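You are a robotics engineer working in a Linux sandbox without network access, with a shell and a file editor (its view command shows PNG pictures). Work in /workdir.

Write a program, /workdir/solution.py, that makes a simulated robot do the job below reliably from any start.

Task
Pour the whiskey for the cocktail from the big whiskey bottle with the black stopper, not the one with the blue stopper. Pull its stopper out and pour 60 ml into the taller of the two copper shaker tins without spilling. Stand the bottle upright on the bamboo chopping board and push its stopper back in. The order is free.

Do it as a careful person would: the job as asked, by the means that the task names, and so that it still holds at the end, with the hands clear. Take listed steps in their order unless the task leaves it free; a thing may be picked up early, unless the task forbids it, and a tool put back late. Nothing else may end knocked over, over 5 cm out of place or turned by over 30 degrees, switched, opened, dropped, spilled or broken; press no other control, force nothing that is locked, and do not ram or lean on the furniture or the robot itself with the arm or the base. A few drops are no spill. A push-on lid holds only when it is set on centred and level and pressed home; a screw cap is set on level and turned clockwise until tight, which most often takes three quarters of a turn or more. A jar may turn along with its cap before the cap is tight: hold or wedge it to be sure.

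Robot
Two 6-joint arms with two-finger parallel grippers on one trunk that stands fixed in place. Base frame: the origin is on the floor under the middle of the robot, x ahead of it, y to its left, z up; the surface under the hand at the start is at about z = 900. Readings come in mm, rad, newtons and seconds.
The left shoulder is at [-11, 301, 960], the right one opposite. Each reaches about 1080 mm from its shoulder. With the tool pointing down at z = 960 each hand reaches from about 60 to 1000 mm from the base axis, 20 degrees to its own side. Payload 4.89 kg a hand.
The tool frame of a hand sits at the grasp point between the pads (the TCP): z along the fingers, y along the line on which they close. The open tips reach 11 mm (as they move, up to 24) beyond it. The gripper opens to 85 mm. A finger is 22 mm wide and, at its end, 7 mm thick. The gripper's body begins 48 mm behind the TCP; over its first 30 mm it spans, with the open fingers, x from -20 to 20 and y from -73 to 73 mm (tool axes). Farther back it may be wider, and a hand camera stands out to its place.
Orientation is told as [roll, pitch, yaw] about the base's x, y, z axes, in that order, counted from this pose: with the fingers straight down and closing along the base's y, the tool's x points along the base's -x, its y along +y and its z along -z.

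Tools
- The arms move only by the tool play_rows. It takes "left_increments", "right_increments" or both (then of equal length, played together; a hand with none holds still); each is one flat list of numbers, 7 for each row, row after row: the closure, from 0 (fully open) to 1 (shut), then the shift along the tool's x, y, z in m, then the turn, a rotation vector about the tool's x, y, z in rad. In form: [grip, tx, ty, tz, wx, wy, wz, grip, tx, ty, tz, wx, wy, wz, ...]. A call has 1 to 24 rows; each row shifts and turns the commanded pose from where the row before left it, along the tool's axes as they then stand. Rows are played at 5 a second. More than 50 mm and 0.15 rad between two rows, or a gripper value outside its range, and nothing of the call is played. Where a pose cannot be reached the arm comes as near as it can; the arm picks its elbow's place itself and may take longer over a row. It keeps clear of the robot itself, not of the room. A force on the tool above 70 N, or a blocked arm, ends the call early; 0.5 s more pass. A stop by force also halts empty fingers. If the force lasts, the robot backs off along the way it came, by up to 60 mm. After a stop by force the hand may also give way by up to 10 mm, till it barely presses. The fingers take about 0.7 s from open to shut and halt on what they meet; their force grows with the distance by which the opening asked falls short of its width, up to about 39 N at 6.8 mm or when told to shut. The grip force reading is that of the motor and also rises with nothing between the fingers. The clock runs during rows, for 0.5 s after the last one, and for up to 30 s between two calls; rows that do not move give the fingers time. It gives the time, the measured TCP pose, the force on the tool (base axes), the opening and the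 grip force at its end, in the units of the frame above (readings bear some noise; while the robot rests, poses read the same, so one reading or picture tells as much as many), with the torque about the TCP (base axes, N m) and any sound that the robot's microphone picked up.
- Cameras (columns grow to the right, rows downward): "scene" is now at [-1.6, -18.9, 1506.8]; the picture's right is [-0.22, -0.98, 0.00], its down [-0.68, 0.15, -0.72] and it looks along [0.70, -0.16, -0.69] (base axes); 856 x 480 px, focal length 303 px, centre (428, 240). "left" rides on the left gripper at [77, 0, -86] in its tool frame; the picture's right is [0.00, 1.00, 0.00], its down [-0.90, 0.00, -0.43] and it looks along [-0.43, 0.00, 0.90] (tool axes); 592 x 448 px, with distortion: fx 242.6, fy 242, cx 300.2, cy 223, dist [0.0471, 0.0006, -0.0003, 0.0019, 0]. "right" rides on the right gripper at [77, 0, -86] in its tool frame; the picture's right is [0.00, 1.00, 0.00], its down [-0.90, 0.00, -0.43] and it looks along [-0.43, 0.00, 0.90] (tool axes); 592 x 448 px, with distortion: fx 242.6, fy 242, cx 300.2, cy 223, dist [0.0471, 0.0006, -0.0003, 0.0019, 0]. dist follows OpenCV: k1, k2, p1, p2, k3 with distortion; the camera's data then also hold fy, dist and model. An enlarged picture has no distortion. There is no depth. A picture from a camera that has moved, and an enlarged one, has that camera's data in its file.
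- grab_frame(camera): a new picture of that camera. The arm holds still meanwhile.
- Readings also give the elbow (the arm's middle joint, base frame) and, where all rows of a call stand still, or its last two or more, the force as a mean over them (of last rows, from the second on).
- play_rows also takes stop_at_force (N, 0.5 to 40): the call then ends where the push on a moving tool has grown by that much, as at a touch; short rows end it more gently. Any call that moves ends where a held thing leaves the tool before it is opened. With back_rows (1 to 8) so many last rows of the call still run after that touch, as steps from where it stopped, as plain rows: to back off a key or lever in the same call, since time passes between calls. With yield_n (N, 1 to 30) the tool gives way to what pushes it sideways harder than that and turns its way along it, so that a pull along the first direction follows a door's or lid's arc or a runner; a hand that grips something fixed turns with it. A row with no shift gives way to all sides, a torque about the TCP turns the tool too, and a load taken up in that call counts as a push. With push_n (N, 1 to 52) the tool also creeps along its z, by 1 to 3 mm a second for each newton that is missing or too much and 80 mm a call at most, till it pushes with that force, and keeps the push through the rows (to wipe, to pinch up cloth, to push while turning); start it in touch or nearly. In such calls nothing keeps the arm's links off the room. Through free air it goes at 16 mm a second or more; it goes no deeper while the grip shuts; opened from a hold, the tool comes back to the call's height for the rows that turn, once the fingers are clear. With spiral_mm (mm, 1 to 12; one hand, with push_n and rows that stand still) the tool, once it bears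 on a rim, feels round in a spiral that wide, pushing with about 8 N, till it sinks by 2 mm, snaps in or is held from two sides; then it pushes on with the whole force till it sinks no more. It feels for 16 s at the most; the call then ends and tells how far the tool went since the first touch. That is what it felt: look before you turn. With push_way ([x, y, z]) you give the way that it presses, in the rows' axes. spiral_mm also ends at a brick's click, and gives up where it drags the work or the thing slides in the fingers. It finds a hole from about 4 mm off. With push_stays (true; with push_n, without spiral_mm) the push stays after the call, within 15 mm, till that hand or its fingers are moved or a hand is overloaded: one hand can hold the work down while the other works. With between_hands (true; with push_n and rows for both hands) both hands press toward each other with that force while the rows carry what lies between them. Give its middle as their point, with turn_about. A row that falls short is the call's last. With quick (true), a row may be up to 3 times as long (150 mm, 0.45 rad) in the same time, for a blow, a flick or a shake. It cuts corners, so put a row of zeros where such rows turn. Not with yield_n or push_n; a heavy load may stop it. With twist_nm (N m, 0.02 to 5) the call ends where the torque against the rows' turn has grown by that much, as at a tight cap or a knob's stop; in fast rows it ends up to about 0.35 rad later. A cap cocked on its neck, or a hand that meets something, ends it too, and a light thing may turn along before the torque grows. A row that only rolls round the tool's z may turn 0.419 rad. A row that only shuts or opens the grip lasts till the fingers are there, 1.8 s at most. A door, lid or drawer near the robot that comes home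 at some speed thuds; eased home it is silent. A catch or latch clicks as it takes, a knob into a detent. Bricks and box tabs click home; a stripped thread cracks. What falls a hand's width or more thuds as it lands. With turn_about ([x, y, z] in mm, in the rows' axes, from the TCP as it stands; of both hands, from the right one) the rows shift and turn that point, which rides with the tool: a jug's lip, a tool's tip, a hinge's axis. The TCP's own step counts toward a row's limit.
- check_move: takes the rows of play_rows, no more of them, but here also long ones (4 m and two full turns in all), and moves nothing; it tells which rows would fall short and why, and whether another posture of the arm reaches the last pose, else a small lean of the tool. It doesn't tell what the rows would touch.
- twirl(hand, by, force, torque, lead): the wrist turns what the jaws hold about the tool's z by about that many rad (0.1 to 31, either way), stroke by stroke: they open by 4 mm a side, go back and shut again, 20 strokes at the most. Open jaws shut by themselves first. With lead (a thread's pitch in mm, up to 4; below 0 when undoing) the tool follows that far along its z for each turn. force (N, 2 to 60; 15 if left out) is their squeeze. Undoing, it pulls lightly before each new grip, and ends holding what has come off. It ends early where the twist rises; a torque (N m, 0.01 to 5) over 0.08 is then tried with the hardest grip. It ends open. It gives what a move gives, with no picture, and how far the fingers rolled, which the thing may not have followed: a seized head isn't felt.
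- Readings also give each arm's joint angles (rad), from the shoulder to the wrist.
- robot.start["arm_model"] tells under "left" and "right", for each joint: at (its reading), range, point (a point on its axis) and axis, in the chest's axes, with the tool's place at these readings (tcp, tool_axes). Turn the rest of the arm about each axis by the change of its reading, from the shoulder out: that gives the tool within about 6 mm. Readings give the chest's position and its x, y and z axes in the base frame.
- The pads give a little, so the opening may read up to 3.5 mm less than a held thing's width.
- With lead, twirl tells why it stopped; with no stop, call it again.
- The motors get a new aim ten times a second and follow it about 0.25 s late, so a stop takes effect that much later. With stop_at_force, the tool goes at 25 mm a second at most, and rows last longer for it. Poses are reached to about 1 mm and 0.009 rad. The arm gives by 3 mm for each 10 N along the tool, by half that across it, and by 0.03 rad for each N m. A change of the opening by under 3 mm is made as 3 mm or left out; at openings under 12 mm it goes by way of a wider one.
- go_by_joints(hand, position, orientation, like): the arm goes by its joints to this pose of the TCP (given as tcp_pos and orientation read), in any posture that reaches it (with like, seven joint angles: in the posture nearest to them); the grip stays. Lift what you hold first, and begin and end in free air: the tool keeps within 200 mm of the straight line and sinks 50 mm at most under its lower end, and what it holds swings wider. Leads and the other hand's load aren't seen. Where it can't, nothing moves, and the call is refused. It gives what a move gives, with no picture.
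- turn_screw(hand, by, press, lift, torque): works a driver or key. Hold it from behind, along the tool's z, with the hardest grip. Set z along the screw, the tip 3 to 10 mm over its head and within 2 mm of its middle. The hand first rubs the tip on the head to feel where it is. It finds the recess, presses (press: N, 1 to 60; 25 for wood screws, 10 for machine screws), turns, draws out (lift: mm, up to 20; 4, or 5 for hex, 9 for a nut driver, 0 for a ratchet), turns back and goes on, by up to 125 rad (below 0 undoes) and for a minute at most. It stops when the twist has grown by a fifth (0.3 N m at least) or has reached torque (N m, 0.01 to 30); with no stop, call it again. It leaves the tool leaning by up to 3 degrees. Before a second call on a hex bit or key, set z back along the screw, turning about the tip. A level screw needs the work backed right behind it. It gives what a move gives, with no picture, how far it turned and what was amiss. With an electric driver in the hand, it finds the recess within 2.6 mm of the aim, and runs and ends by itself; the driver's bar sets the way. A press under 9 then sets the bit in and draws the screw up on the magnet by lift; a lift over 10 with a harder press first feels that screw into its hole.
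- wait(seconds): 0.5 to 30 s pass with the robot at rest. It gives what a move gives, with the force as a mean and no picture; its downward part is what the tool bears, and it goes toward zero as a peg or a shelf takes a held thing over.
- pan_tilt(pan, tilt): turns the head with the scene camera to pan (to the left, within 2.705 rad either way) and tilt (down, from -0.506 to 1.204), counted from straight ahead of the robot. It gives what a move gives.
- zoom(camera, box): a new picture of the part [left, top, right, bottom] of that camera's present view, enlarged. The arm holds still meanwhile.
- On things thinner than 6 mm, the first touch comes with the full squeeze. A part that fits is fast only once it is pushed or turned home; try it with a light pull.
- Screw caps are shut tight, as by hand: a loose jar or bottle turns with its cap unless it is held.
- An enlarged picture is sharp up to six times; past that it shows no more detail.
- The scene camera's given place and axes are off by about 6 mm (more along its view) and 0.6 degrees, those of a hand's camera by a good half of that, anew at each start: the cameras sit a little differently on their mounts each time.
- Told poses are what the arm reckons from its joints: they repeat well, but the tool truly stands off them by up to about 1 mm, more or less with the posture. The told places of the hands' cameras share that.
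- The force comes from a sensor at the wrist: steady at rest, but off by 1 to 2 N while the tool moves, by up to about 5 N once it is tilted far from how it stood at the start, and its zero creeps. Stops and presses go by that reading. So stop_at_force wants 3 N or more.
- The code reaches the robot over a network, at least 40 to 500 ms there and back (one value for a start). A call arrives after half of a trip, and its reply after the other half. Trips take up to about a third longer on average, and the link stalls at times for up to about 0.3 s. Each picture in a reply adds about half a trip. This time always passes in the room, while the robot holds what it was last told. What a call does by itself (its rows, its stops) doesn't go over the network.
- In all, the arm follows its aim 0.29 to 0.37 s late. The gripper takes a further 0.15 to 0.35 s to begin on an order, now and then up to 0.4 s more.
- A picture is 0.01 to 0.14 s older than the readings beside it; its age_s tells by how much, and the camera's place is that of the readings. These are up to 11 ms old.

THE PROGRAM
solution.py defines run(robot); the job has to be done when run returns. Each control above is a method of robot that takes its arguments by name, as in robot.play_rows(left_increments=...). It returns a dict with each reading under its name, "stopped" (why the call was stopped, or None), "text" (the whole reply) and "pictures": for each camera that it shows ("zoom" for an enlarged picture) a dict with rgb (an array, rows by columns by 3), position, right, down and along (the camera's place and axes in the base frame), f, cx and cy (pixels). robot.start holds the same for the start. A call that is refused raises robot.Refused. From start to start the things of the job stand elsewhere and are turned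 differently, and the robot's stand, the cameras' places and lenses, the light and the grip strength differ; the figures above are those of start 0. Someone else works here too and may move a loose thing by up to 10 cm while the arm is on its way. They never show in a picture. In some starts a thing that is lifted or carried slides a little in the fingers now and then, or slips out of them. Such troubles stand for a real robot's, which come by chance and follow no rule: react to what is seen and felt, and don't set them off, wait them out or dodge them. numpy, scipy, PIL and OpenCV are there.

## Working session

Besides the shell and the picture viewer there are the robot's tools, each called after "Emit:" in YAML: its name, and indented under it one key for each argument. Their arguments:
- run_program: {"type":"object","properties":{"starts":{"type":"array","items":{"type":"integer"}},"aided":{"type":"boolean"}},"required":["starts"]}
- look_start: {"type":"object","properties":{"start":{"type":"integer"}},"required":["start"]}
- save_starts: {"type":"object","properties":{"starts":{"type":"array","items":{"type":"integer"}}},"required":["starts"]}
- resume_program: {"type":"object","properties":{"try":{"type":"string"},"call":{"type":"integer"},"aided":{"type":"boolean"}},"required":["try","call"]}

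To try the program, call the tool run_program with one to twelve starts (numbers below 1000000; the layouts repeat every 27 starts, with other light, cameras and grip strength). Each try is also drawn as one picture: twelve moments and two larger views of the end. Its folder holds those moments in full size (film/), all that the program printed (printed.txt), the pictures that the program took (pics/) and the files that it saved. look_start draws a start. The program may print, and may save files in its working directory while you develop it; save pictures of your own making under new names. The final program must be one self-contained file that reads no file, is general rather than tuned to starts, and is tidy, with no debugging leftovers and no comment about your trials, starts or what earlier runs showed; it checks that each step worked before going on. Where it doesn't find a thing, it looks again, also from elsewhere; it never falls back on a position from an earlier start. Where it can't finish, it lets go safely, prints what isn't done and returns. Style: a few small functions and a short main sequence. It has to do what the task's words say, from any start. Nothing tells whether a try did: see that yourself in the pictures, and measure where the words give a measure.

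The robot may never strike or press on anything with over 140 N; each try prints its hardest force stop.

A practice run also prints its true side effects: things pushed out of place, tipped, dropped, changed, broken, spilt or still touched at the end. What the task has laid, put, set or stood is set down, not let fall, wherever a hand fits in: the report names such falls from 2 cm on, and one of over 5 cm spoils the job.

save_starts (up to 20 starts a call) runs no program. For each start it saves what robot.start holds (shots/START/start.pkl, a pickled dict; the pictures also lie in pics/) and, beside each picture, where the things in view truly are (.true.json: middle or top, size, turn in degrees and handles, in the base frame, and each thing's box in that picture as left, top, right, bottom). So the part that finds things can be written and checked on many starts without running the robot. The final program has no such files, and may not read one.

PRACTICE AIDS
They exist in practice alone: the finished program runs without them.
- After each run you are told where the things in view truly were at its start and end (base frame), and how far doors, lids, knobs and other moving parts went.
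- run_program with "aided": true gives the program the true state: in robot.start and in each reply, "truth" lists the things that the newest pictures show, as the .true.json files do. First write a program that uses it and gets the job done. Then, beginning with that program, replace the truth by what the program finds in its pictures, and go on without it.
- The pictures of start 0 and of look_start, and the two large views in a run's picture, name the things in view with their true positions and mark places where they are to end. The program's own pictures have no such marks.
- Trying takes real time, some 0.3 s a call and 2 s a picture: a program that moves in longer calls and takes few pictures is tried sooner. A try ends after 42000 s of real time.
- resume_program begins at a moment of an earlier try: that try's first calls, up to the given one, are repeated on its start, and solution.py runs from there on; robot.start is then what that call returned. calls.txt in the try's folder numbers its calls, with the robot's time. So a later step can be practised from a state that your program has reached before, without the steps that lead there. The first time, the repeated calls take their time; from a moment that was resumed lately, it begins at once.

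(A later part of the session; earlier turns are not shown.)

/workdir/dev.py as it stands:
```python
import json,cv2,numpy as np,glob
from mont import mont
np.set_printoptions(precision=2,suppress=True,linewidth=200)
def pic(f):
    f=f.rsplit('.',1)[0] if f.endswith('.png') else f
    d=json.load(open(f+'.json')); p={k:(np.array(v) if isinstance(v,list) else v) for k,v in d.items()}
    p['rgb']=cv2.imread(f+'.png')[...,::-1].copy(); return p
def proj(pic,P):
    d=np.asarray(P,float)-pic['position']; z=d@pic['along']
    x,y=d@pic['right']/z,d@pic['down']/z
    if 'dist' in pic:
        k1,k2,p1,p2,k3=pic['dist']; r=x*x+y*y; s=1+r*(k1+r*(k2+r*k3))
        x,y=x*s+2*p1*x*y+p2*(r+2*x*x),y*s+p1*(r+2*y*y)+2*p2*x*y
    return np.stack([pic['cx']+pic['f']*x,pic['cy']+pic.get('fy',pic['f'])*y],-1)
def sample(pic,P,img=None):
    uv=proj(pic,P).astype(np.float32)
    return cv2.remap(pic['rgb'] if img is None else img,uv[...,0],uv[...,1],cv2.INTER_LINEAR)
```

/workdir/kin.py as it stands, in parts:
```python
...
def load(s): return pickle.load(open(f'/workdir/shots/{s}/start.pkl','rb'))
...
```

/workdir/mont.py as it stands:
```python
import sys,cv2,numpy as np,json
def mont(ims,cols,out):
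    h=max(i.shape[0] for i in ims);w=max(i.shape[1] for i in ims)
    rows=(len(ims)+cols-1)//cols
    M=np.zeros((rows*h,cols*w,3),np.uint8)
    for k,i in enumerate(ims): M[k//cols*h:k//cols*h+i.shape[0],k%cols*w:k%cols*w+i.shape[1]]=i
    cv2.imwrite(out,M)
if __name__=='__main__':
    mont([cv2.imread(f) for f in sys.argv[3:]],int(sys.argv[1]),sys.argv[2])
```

View /workdir/tmp/m1.png

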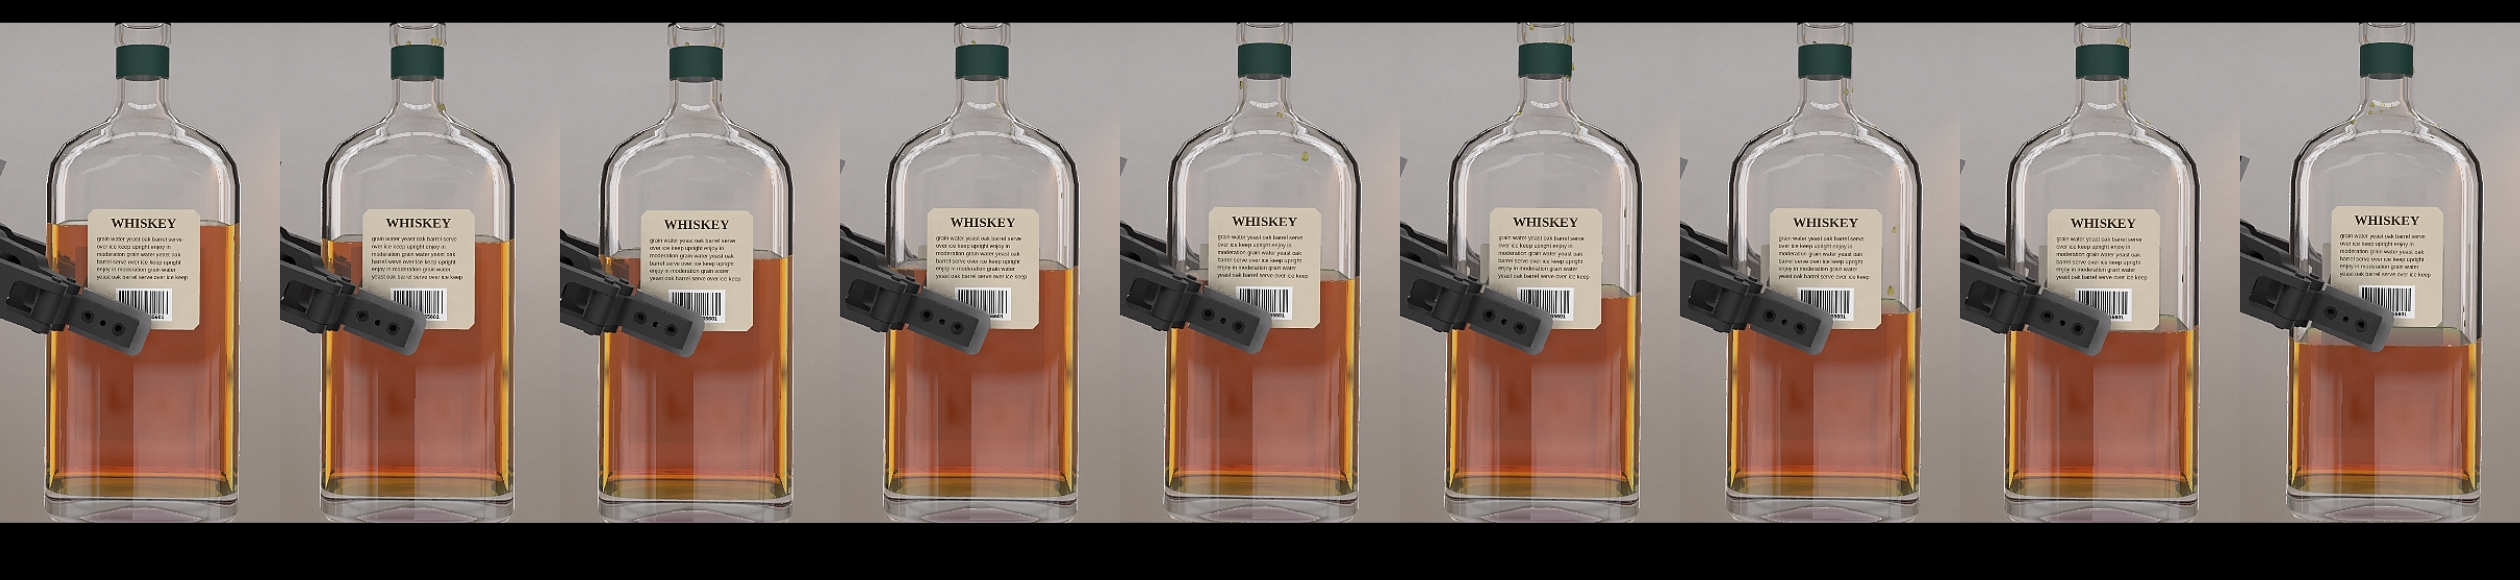

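View /workdir/tmp/m2.png

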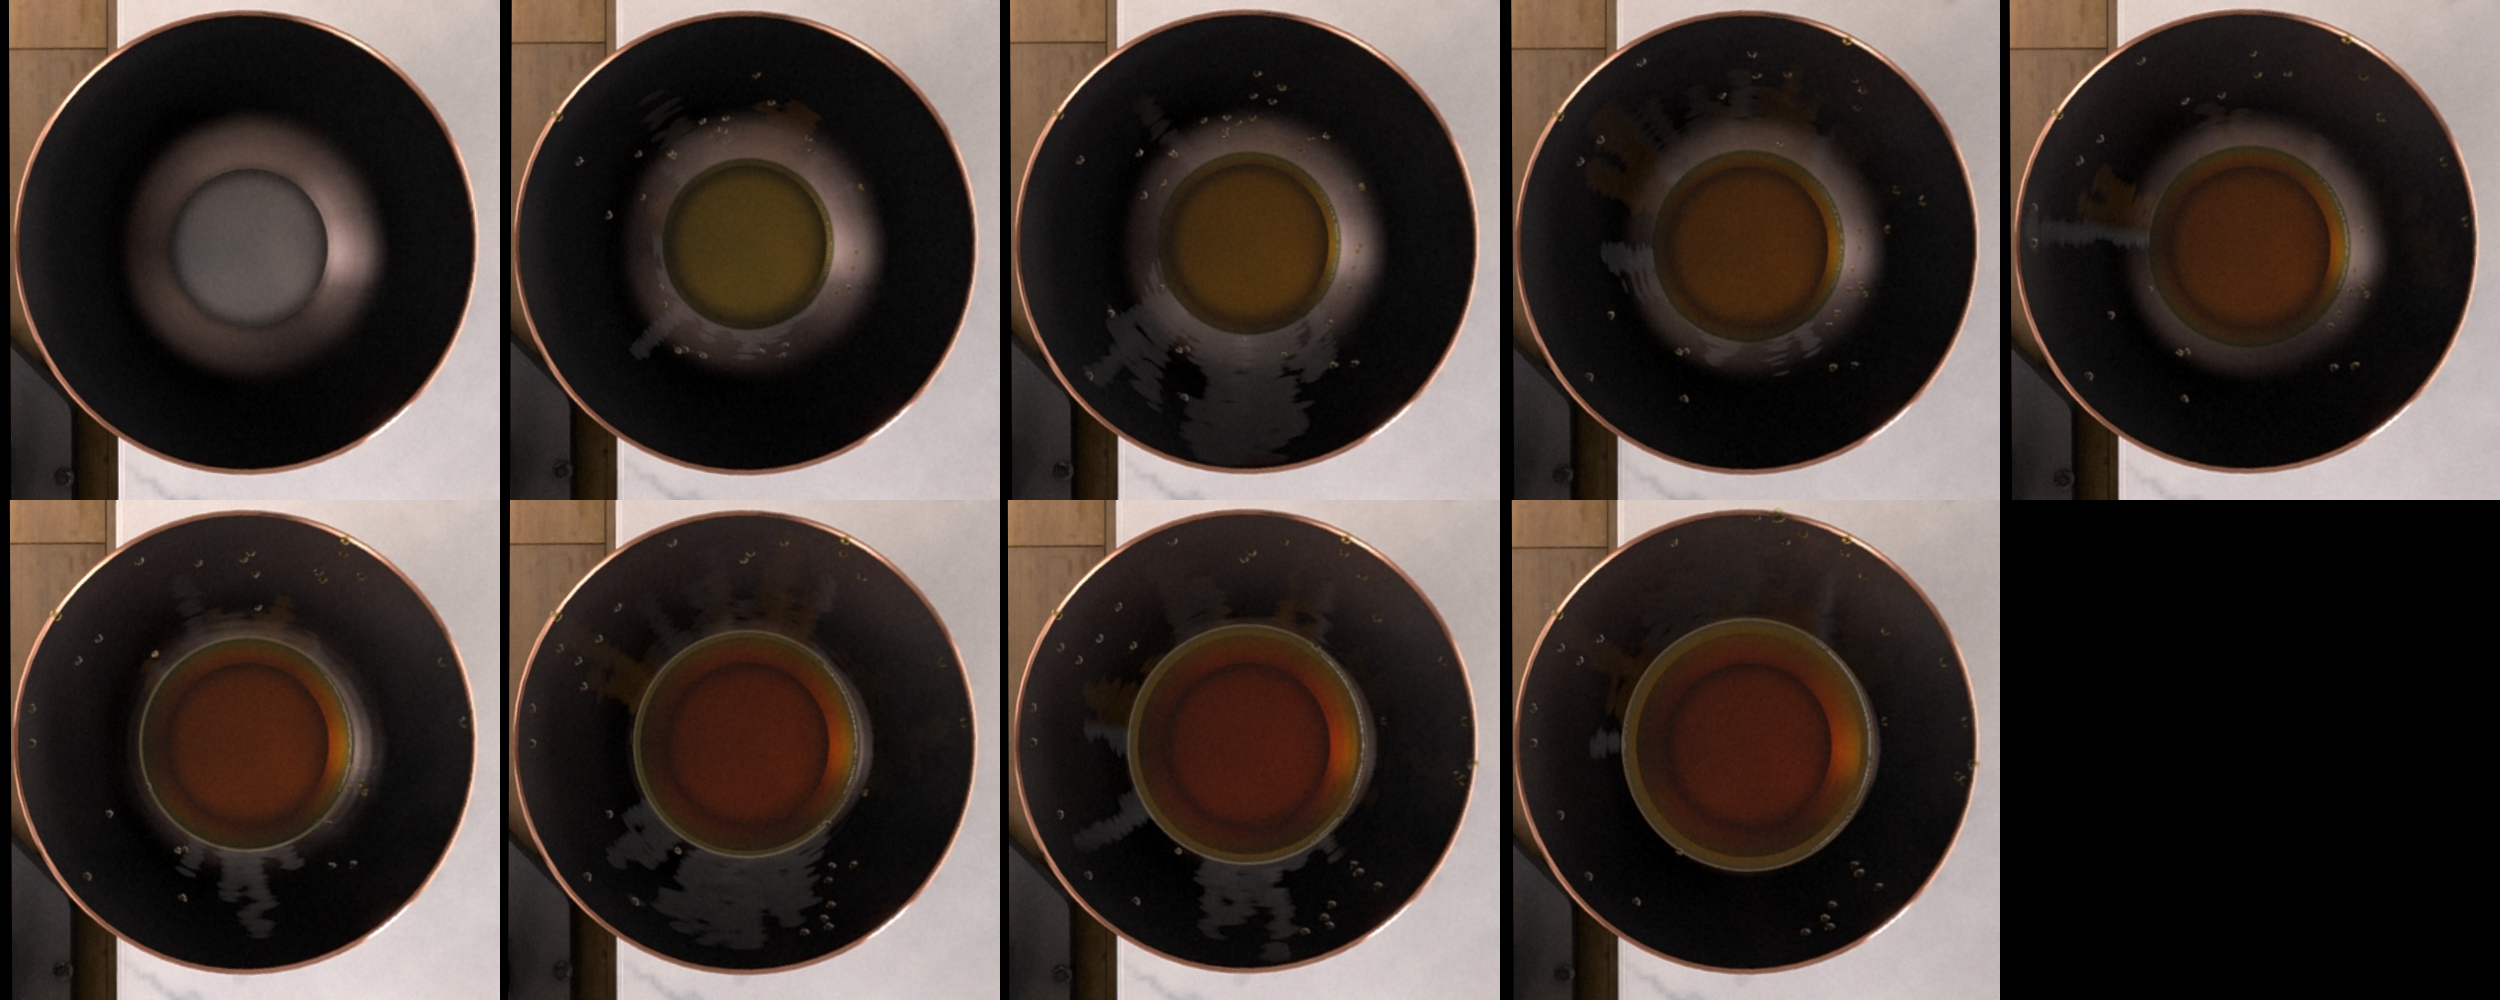

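```bash
cd /workdir; cat > calib1.py <<'E'
from dev import *
from scipy.optimize import least_squares, brentq
from scipy.ndimage import gaussian_filter1d as g1
P='runs/008_start13/pics/'
wide=[108,133,156,179,202,225,247,269,290]; tins=[112,137,161,184,206,229,251,273,295]
F=[-10.69,-10.84,-10.31,-10.15,-9.68,-9.51,-9.23,-9.09,-8.62]
def cross(v,t): 
    i=np.argmax(v>t); return i-1+(t-v[i-1])/(v[i]-v[i-1])
H=[]
for k in wide:
    p=pic(P+f'{k}_zoom'); ys=np.arange(50,-90,-.25); zs=np.arange(1655,1410,-.25)
    y,z=np.meshgrid(ys,zs)
    n=sample(p,np.stack([y*0+430-13,y,z],-1)).astype(float); gr=(n[...,1]-n[...,0])/(n.sum(-1)+20)
    m=gr>0.08; yy=y[m].mean(); c=np.abs(ys-yy)<5; prof=gr[:,c].mean(1)
    top=zs[0]-.25*cross(prof,.08); bot=zs[-1]+.25*cross(prof[::-1],.08)
    a=sample(p,np.stack([y*0+430-28.5,y,z],-1)).astype(float); am=(a[...,0]-a[...,2])/(a.sum(-1)+20)
    ed=[]
    for zz in (1440,1490):
        r=am[np.abs(zs-zz)<4].mean(0); ed.append((ys[0]-.25*cross(r,.2),ys[-1]+.25*cross(r[::-1],.2)))
    yc=np.mean(ed[1])
    lv=zs[0]-.25*cross(am[:,(ys<yc-33)&(ys>yc-40)].mean(1),.2)
    H.append((top+bot)/2-lv)
    print(k,'band',round(yy,1),round(top,2),round(bot,2),'w',m.sum(1).max()*.25,'level',round(lv,2),'drop',round(H[-1],2),np.round(ed,1).tolist(),'tilt',round(np.degrees((np.mean(ed[0])-yy)/195),2))
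# tin
Rr=[]
for k,r0 in zip(tins,[15.8,17.1,18.2,19.2,20,21.5,22.8,24.2,25.4]):
    p=pic(P+f'{k}_zoom'); out=[]
    for rr,w in((46.3,2.5),(r0,.8)):
        c=np.array([450.,-286.])
        best=None
        for dx in np.arange(-2,2,.1):
          for dy in np.arange(-1,2,.1):
            a,r=np.meshgrid(np.arange(0,6.28,.1),np.arange(rr-w,rr+w,.05))
            s=sample(p,np.stack([c[0]+dx+r*np.cos(a),c[1]+dy+r*np.sin(a),a*0+1076],-1)).astype(float)
            f=(s[...,0]-s[...,2])/(s.sum(-1)+10)*-1 if (rr<40 and k!=112) else np.log(s.sum(-1)+10)
            if rr<40 and k!=112: f=s[...,2]/(s.sum(-1)+10)
            d=np.gradient(g1(f.mean(1),2)); d=np.abs(d); i=d.argmax()
            if best is None or d[i]>best[0]: best=(d[i],r[i,0],dx,dy)
        out.append(best[1])
    Rr.append(out); print(k,np.round(out,2),p['position'][2])
np.savez('tmp/cal1.npz',H=H,R=Rr,F=F)
E
python3 calib1.py
```

```text
108 band -22.1 1650.39 1635.06 w 26.75 level 1557.19 drop 85.53 [[27.0, -67.6], [26.7, -68.2]] tilt 0.52
133 band -19.3 1650.37 1634.97 w 26.75 level 1548.82 drop 93.86 [[29.2, -65.4], [29.1, -65.9]] tilt 0.36
156 band -18.5 1649.84 1634.33 w 27.25 level 1540.58 drop 101.5 [[30.5, -65.0], [30.1, -65.0]] tilt 0.39
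179 band -21.6 1650.4 1635.09 w 26.75 level 1535.21 drop 107.53 [[27.4, -67.4], [27.2, -67.8]] tilt 0.47
202 band -23.0 1651.12 1635.79 w 27.0 level 1529.83 drop 113.63 [[27.5, -67.4], [26.7, -68.2]] tilt 0.89
225 band -23.3 1651.19 1635.79 w 27.0 level 1521.32 drop 122.17 [[27.0, -68.0], [26.4, -69.0]] tilt 0.82
247 band -23.2 1650.6 1635.25 w 26.5 level 1513.36 drop 129.57 [[26.4, -68.4], [26.0, -69.0]] tilt 0.63
269 band -21.9 1650.49 1635.11 w 27.0 level 1504.36 drop 138.44 [[27.5, -67.6], [27.0, -68.1]] tilt 0.55
290 band -24.0 1651.57 1636.11 w 27.0 level 1497.46 drop 146.38 [[25.9, -68.8], [25.4, -69.7]] tilt 0.76
112 [45.2 15.9] 1272.5
137 [45.2  17.05] 1271.7
161 [45.2  18.25] 1272.1
184 [45.2 19.1] 1270.8
206 [45.2 19.8] 1273.2
229 [45.25 20.9 ] 1271.6
251 [45.25 22.35] 1271.5
273 [45.2  24.15] 1272.2
295 [45.3  25.45] 1270.9
```

```bash
cd /workdir; cat > calib2.py <<'E'
from dev import *
P='runs/008_start13/pics/'
tins=[112,137,161,184,206,229,251,273,295]
ims=[]
for k,r0 in zip(tins,[15.8,17.1,18.2,19.2,20,21.5,22.8,24.2,25.4]):
    p=pic(P+f'{k}_zoom')
    x,y=np.meshgrid(np.arange(-30,30,.05),np.arange(-3,3,.05))
    im=np.clip(sample(p,np.stack([y+449.8,x-285.8,x*0+1076],-1))[...,::-1]*2.2,0,255).astype(np.uint8)
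    for t in range(-30,30): im[:14 if t%5==0 else 6,(t+30)*20]=255
    ims.append(im)
mont(ims,1,'tmp/m2.png')
# outer profile of the tin from the side
p=pic('runs/004_start13/pics/039_left'); c=np.array([450,-285,900.]); d=c-p['position']; d[2]=0; d/=np.linalg.norm(d); e=np.array([d[1],-d[0],0])
u,z=np.meshgrid(np.arange(-70,70,.2),np.arange(190,-20,-.2))
im=sample(p,c+u[...,None]*e+z[...,None]*[0,0,1])[...,::-1].copy()
p=pic('runs/003_start13/pics/003_zoom'); d=c-p['position']; d[2]=0; d/=np.linalg.norm(d); e=np.array([d[1],-d[0],0])
im2=sample(p,c+u[...,None]*e+z[...,None]*[0,0,1])[...,::-1].copy()
for i in (im,im2):
  for t in range(0,190,20): i[int((190-t)*5),::4]=(0,255,0)
  for t in range(-60,70,10): i[::8,int((t+70)*5)]=(0,255,0)
mont([im,im2],2,'tmp/m1.png')
E
python3 calib2.py
```

```text
(no output)
```

View /workdir/tmp/m1.png

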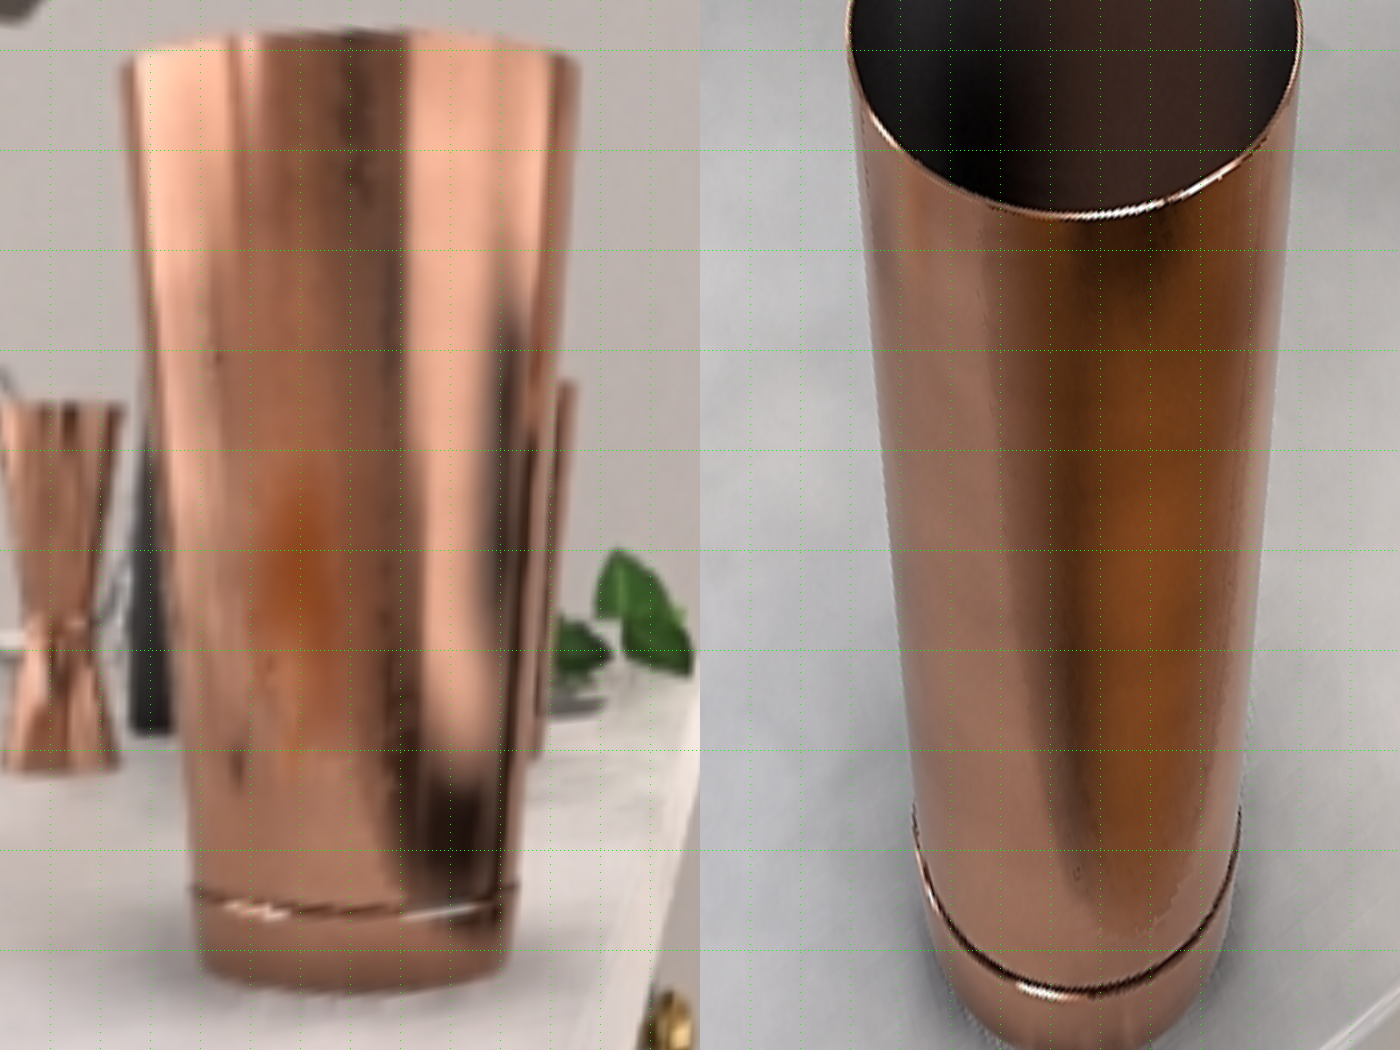

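View /workdir/tmp/m2.png

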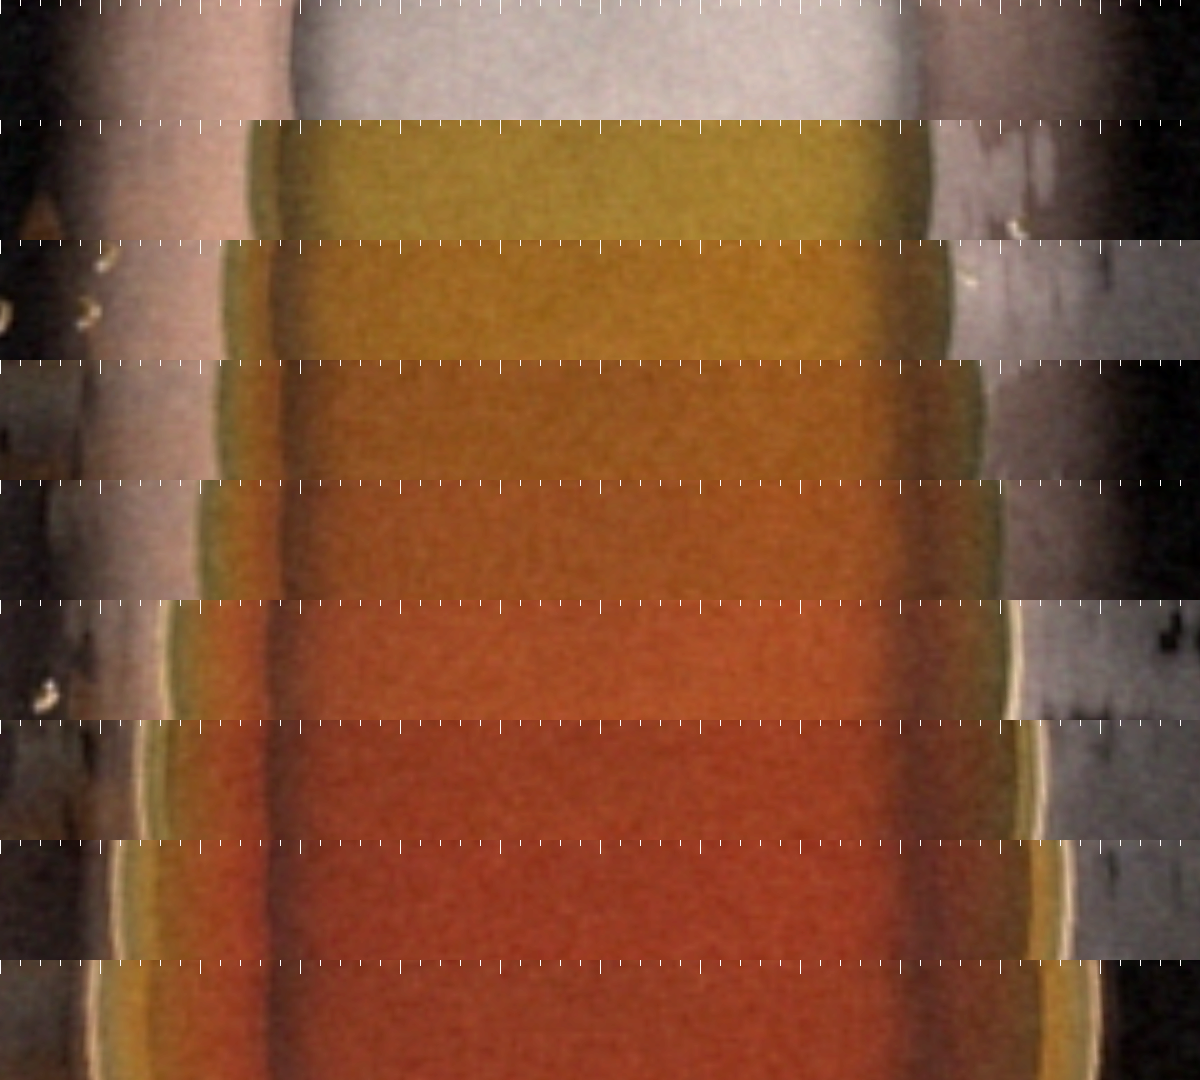

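```bash
cd /workdir; cat >> dev.py <<'E'
def truth(s):
    d={}
    for c in ['scene','left','right']:
        for t in json.load(open(f'/workdir/shots/{s}/pics/000_{c}.true.json'))['things']: d.setdefault(t['name'],t)
    o=d['part-peeled orange']['centre']; sh=np.array([o[0]-541,o[1]-137,0.])
    return dict(rye=np.array(d['rye whiskey bottle']['centre']),yaw=d['rye whiskey bottle']['yaw'],tin=np.array(d['large copper shaker tin']['centre']),shift=sh,wheat=sh+[754,-258,1029],bitters=sh+[570,-195,984],board=sh+[528,93,918])
E
python3 - <<'E'
from dev import *
ims=[]
for s in range(30):
    T=truth(s); p=pic(f'shots/{s}/pics/000_scene'); c=T['rye']*[1,1,0]
    d=c-p['position']; d[2]=0; d/=np.linalg.norm(d); e=np.array([d[1],-d[0],0])
    u,z=np.meshgrid(np.arange(-65,65,1.),np.arange(1200,870,-1.))
    im=sample(p,c+u[...,None]*e+z[...,None]*[0,0,1])[...,::-1].copy(); cv2.putText(im,str(s),(2,14),0,.5,(0,255,255),1)
    ims.append(im)
mont(ims,15,'tmp/m1.png')
E
```

```text
(no output)
```

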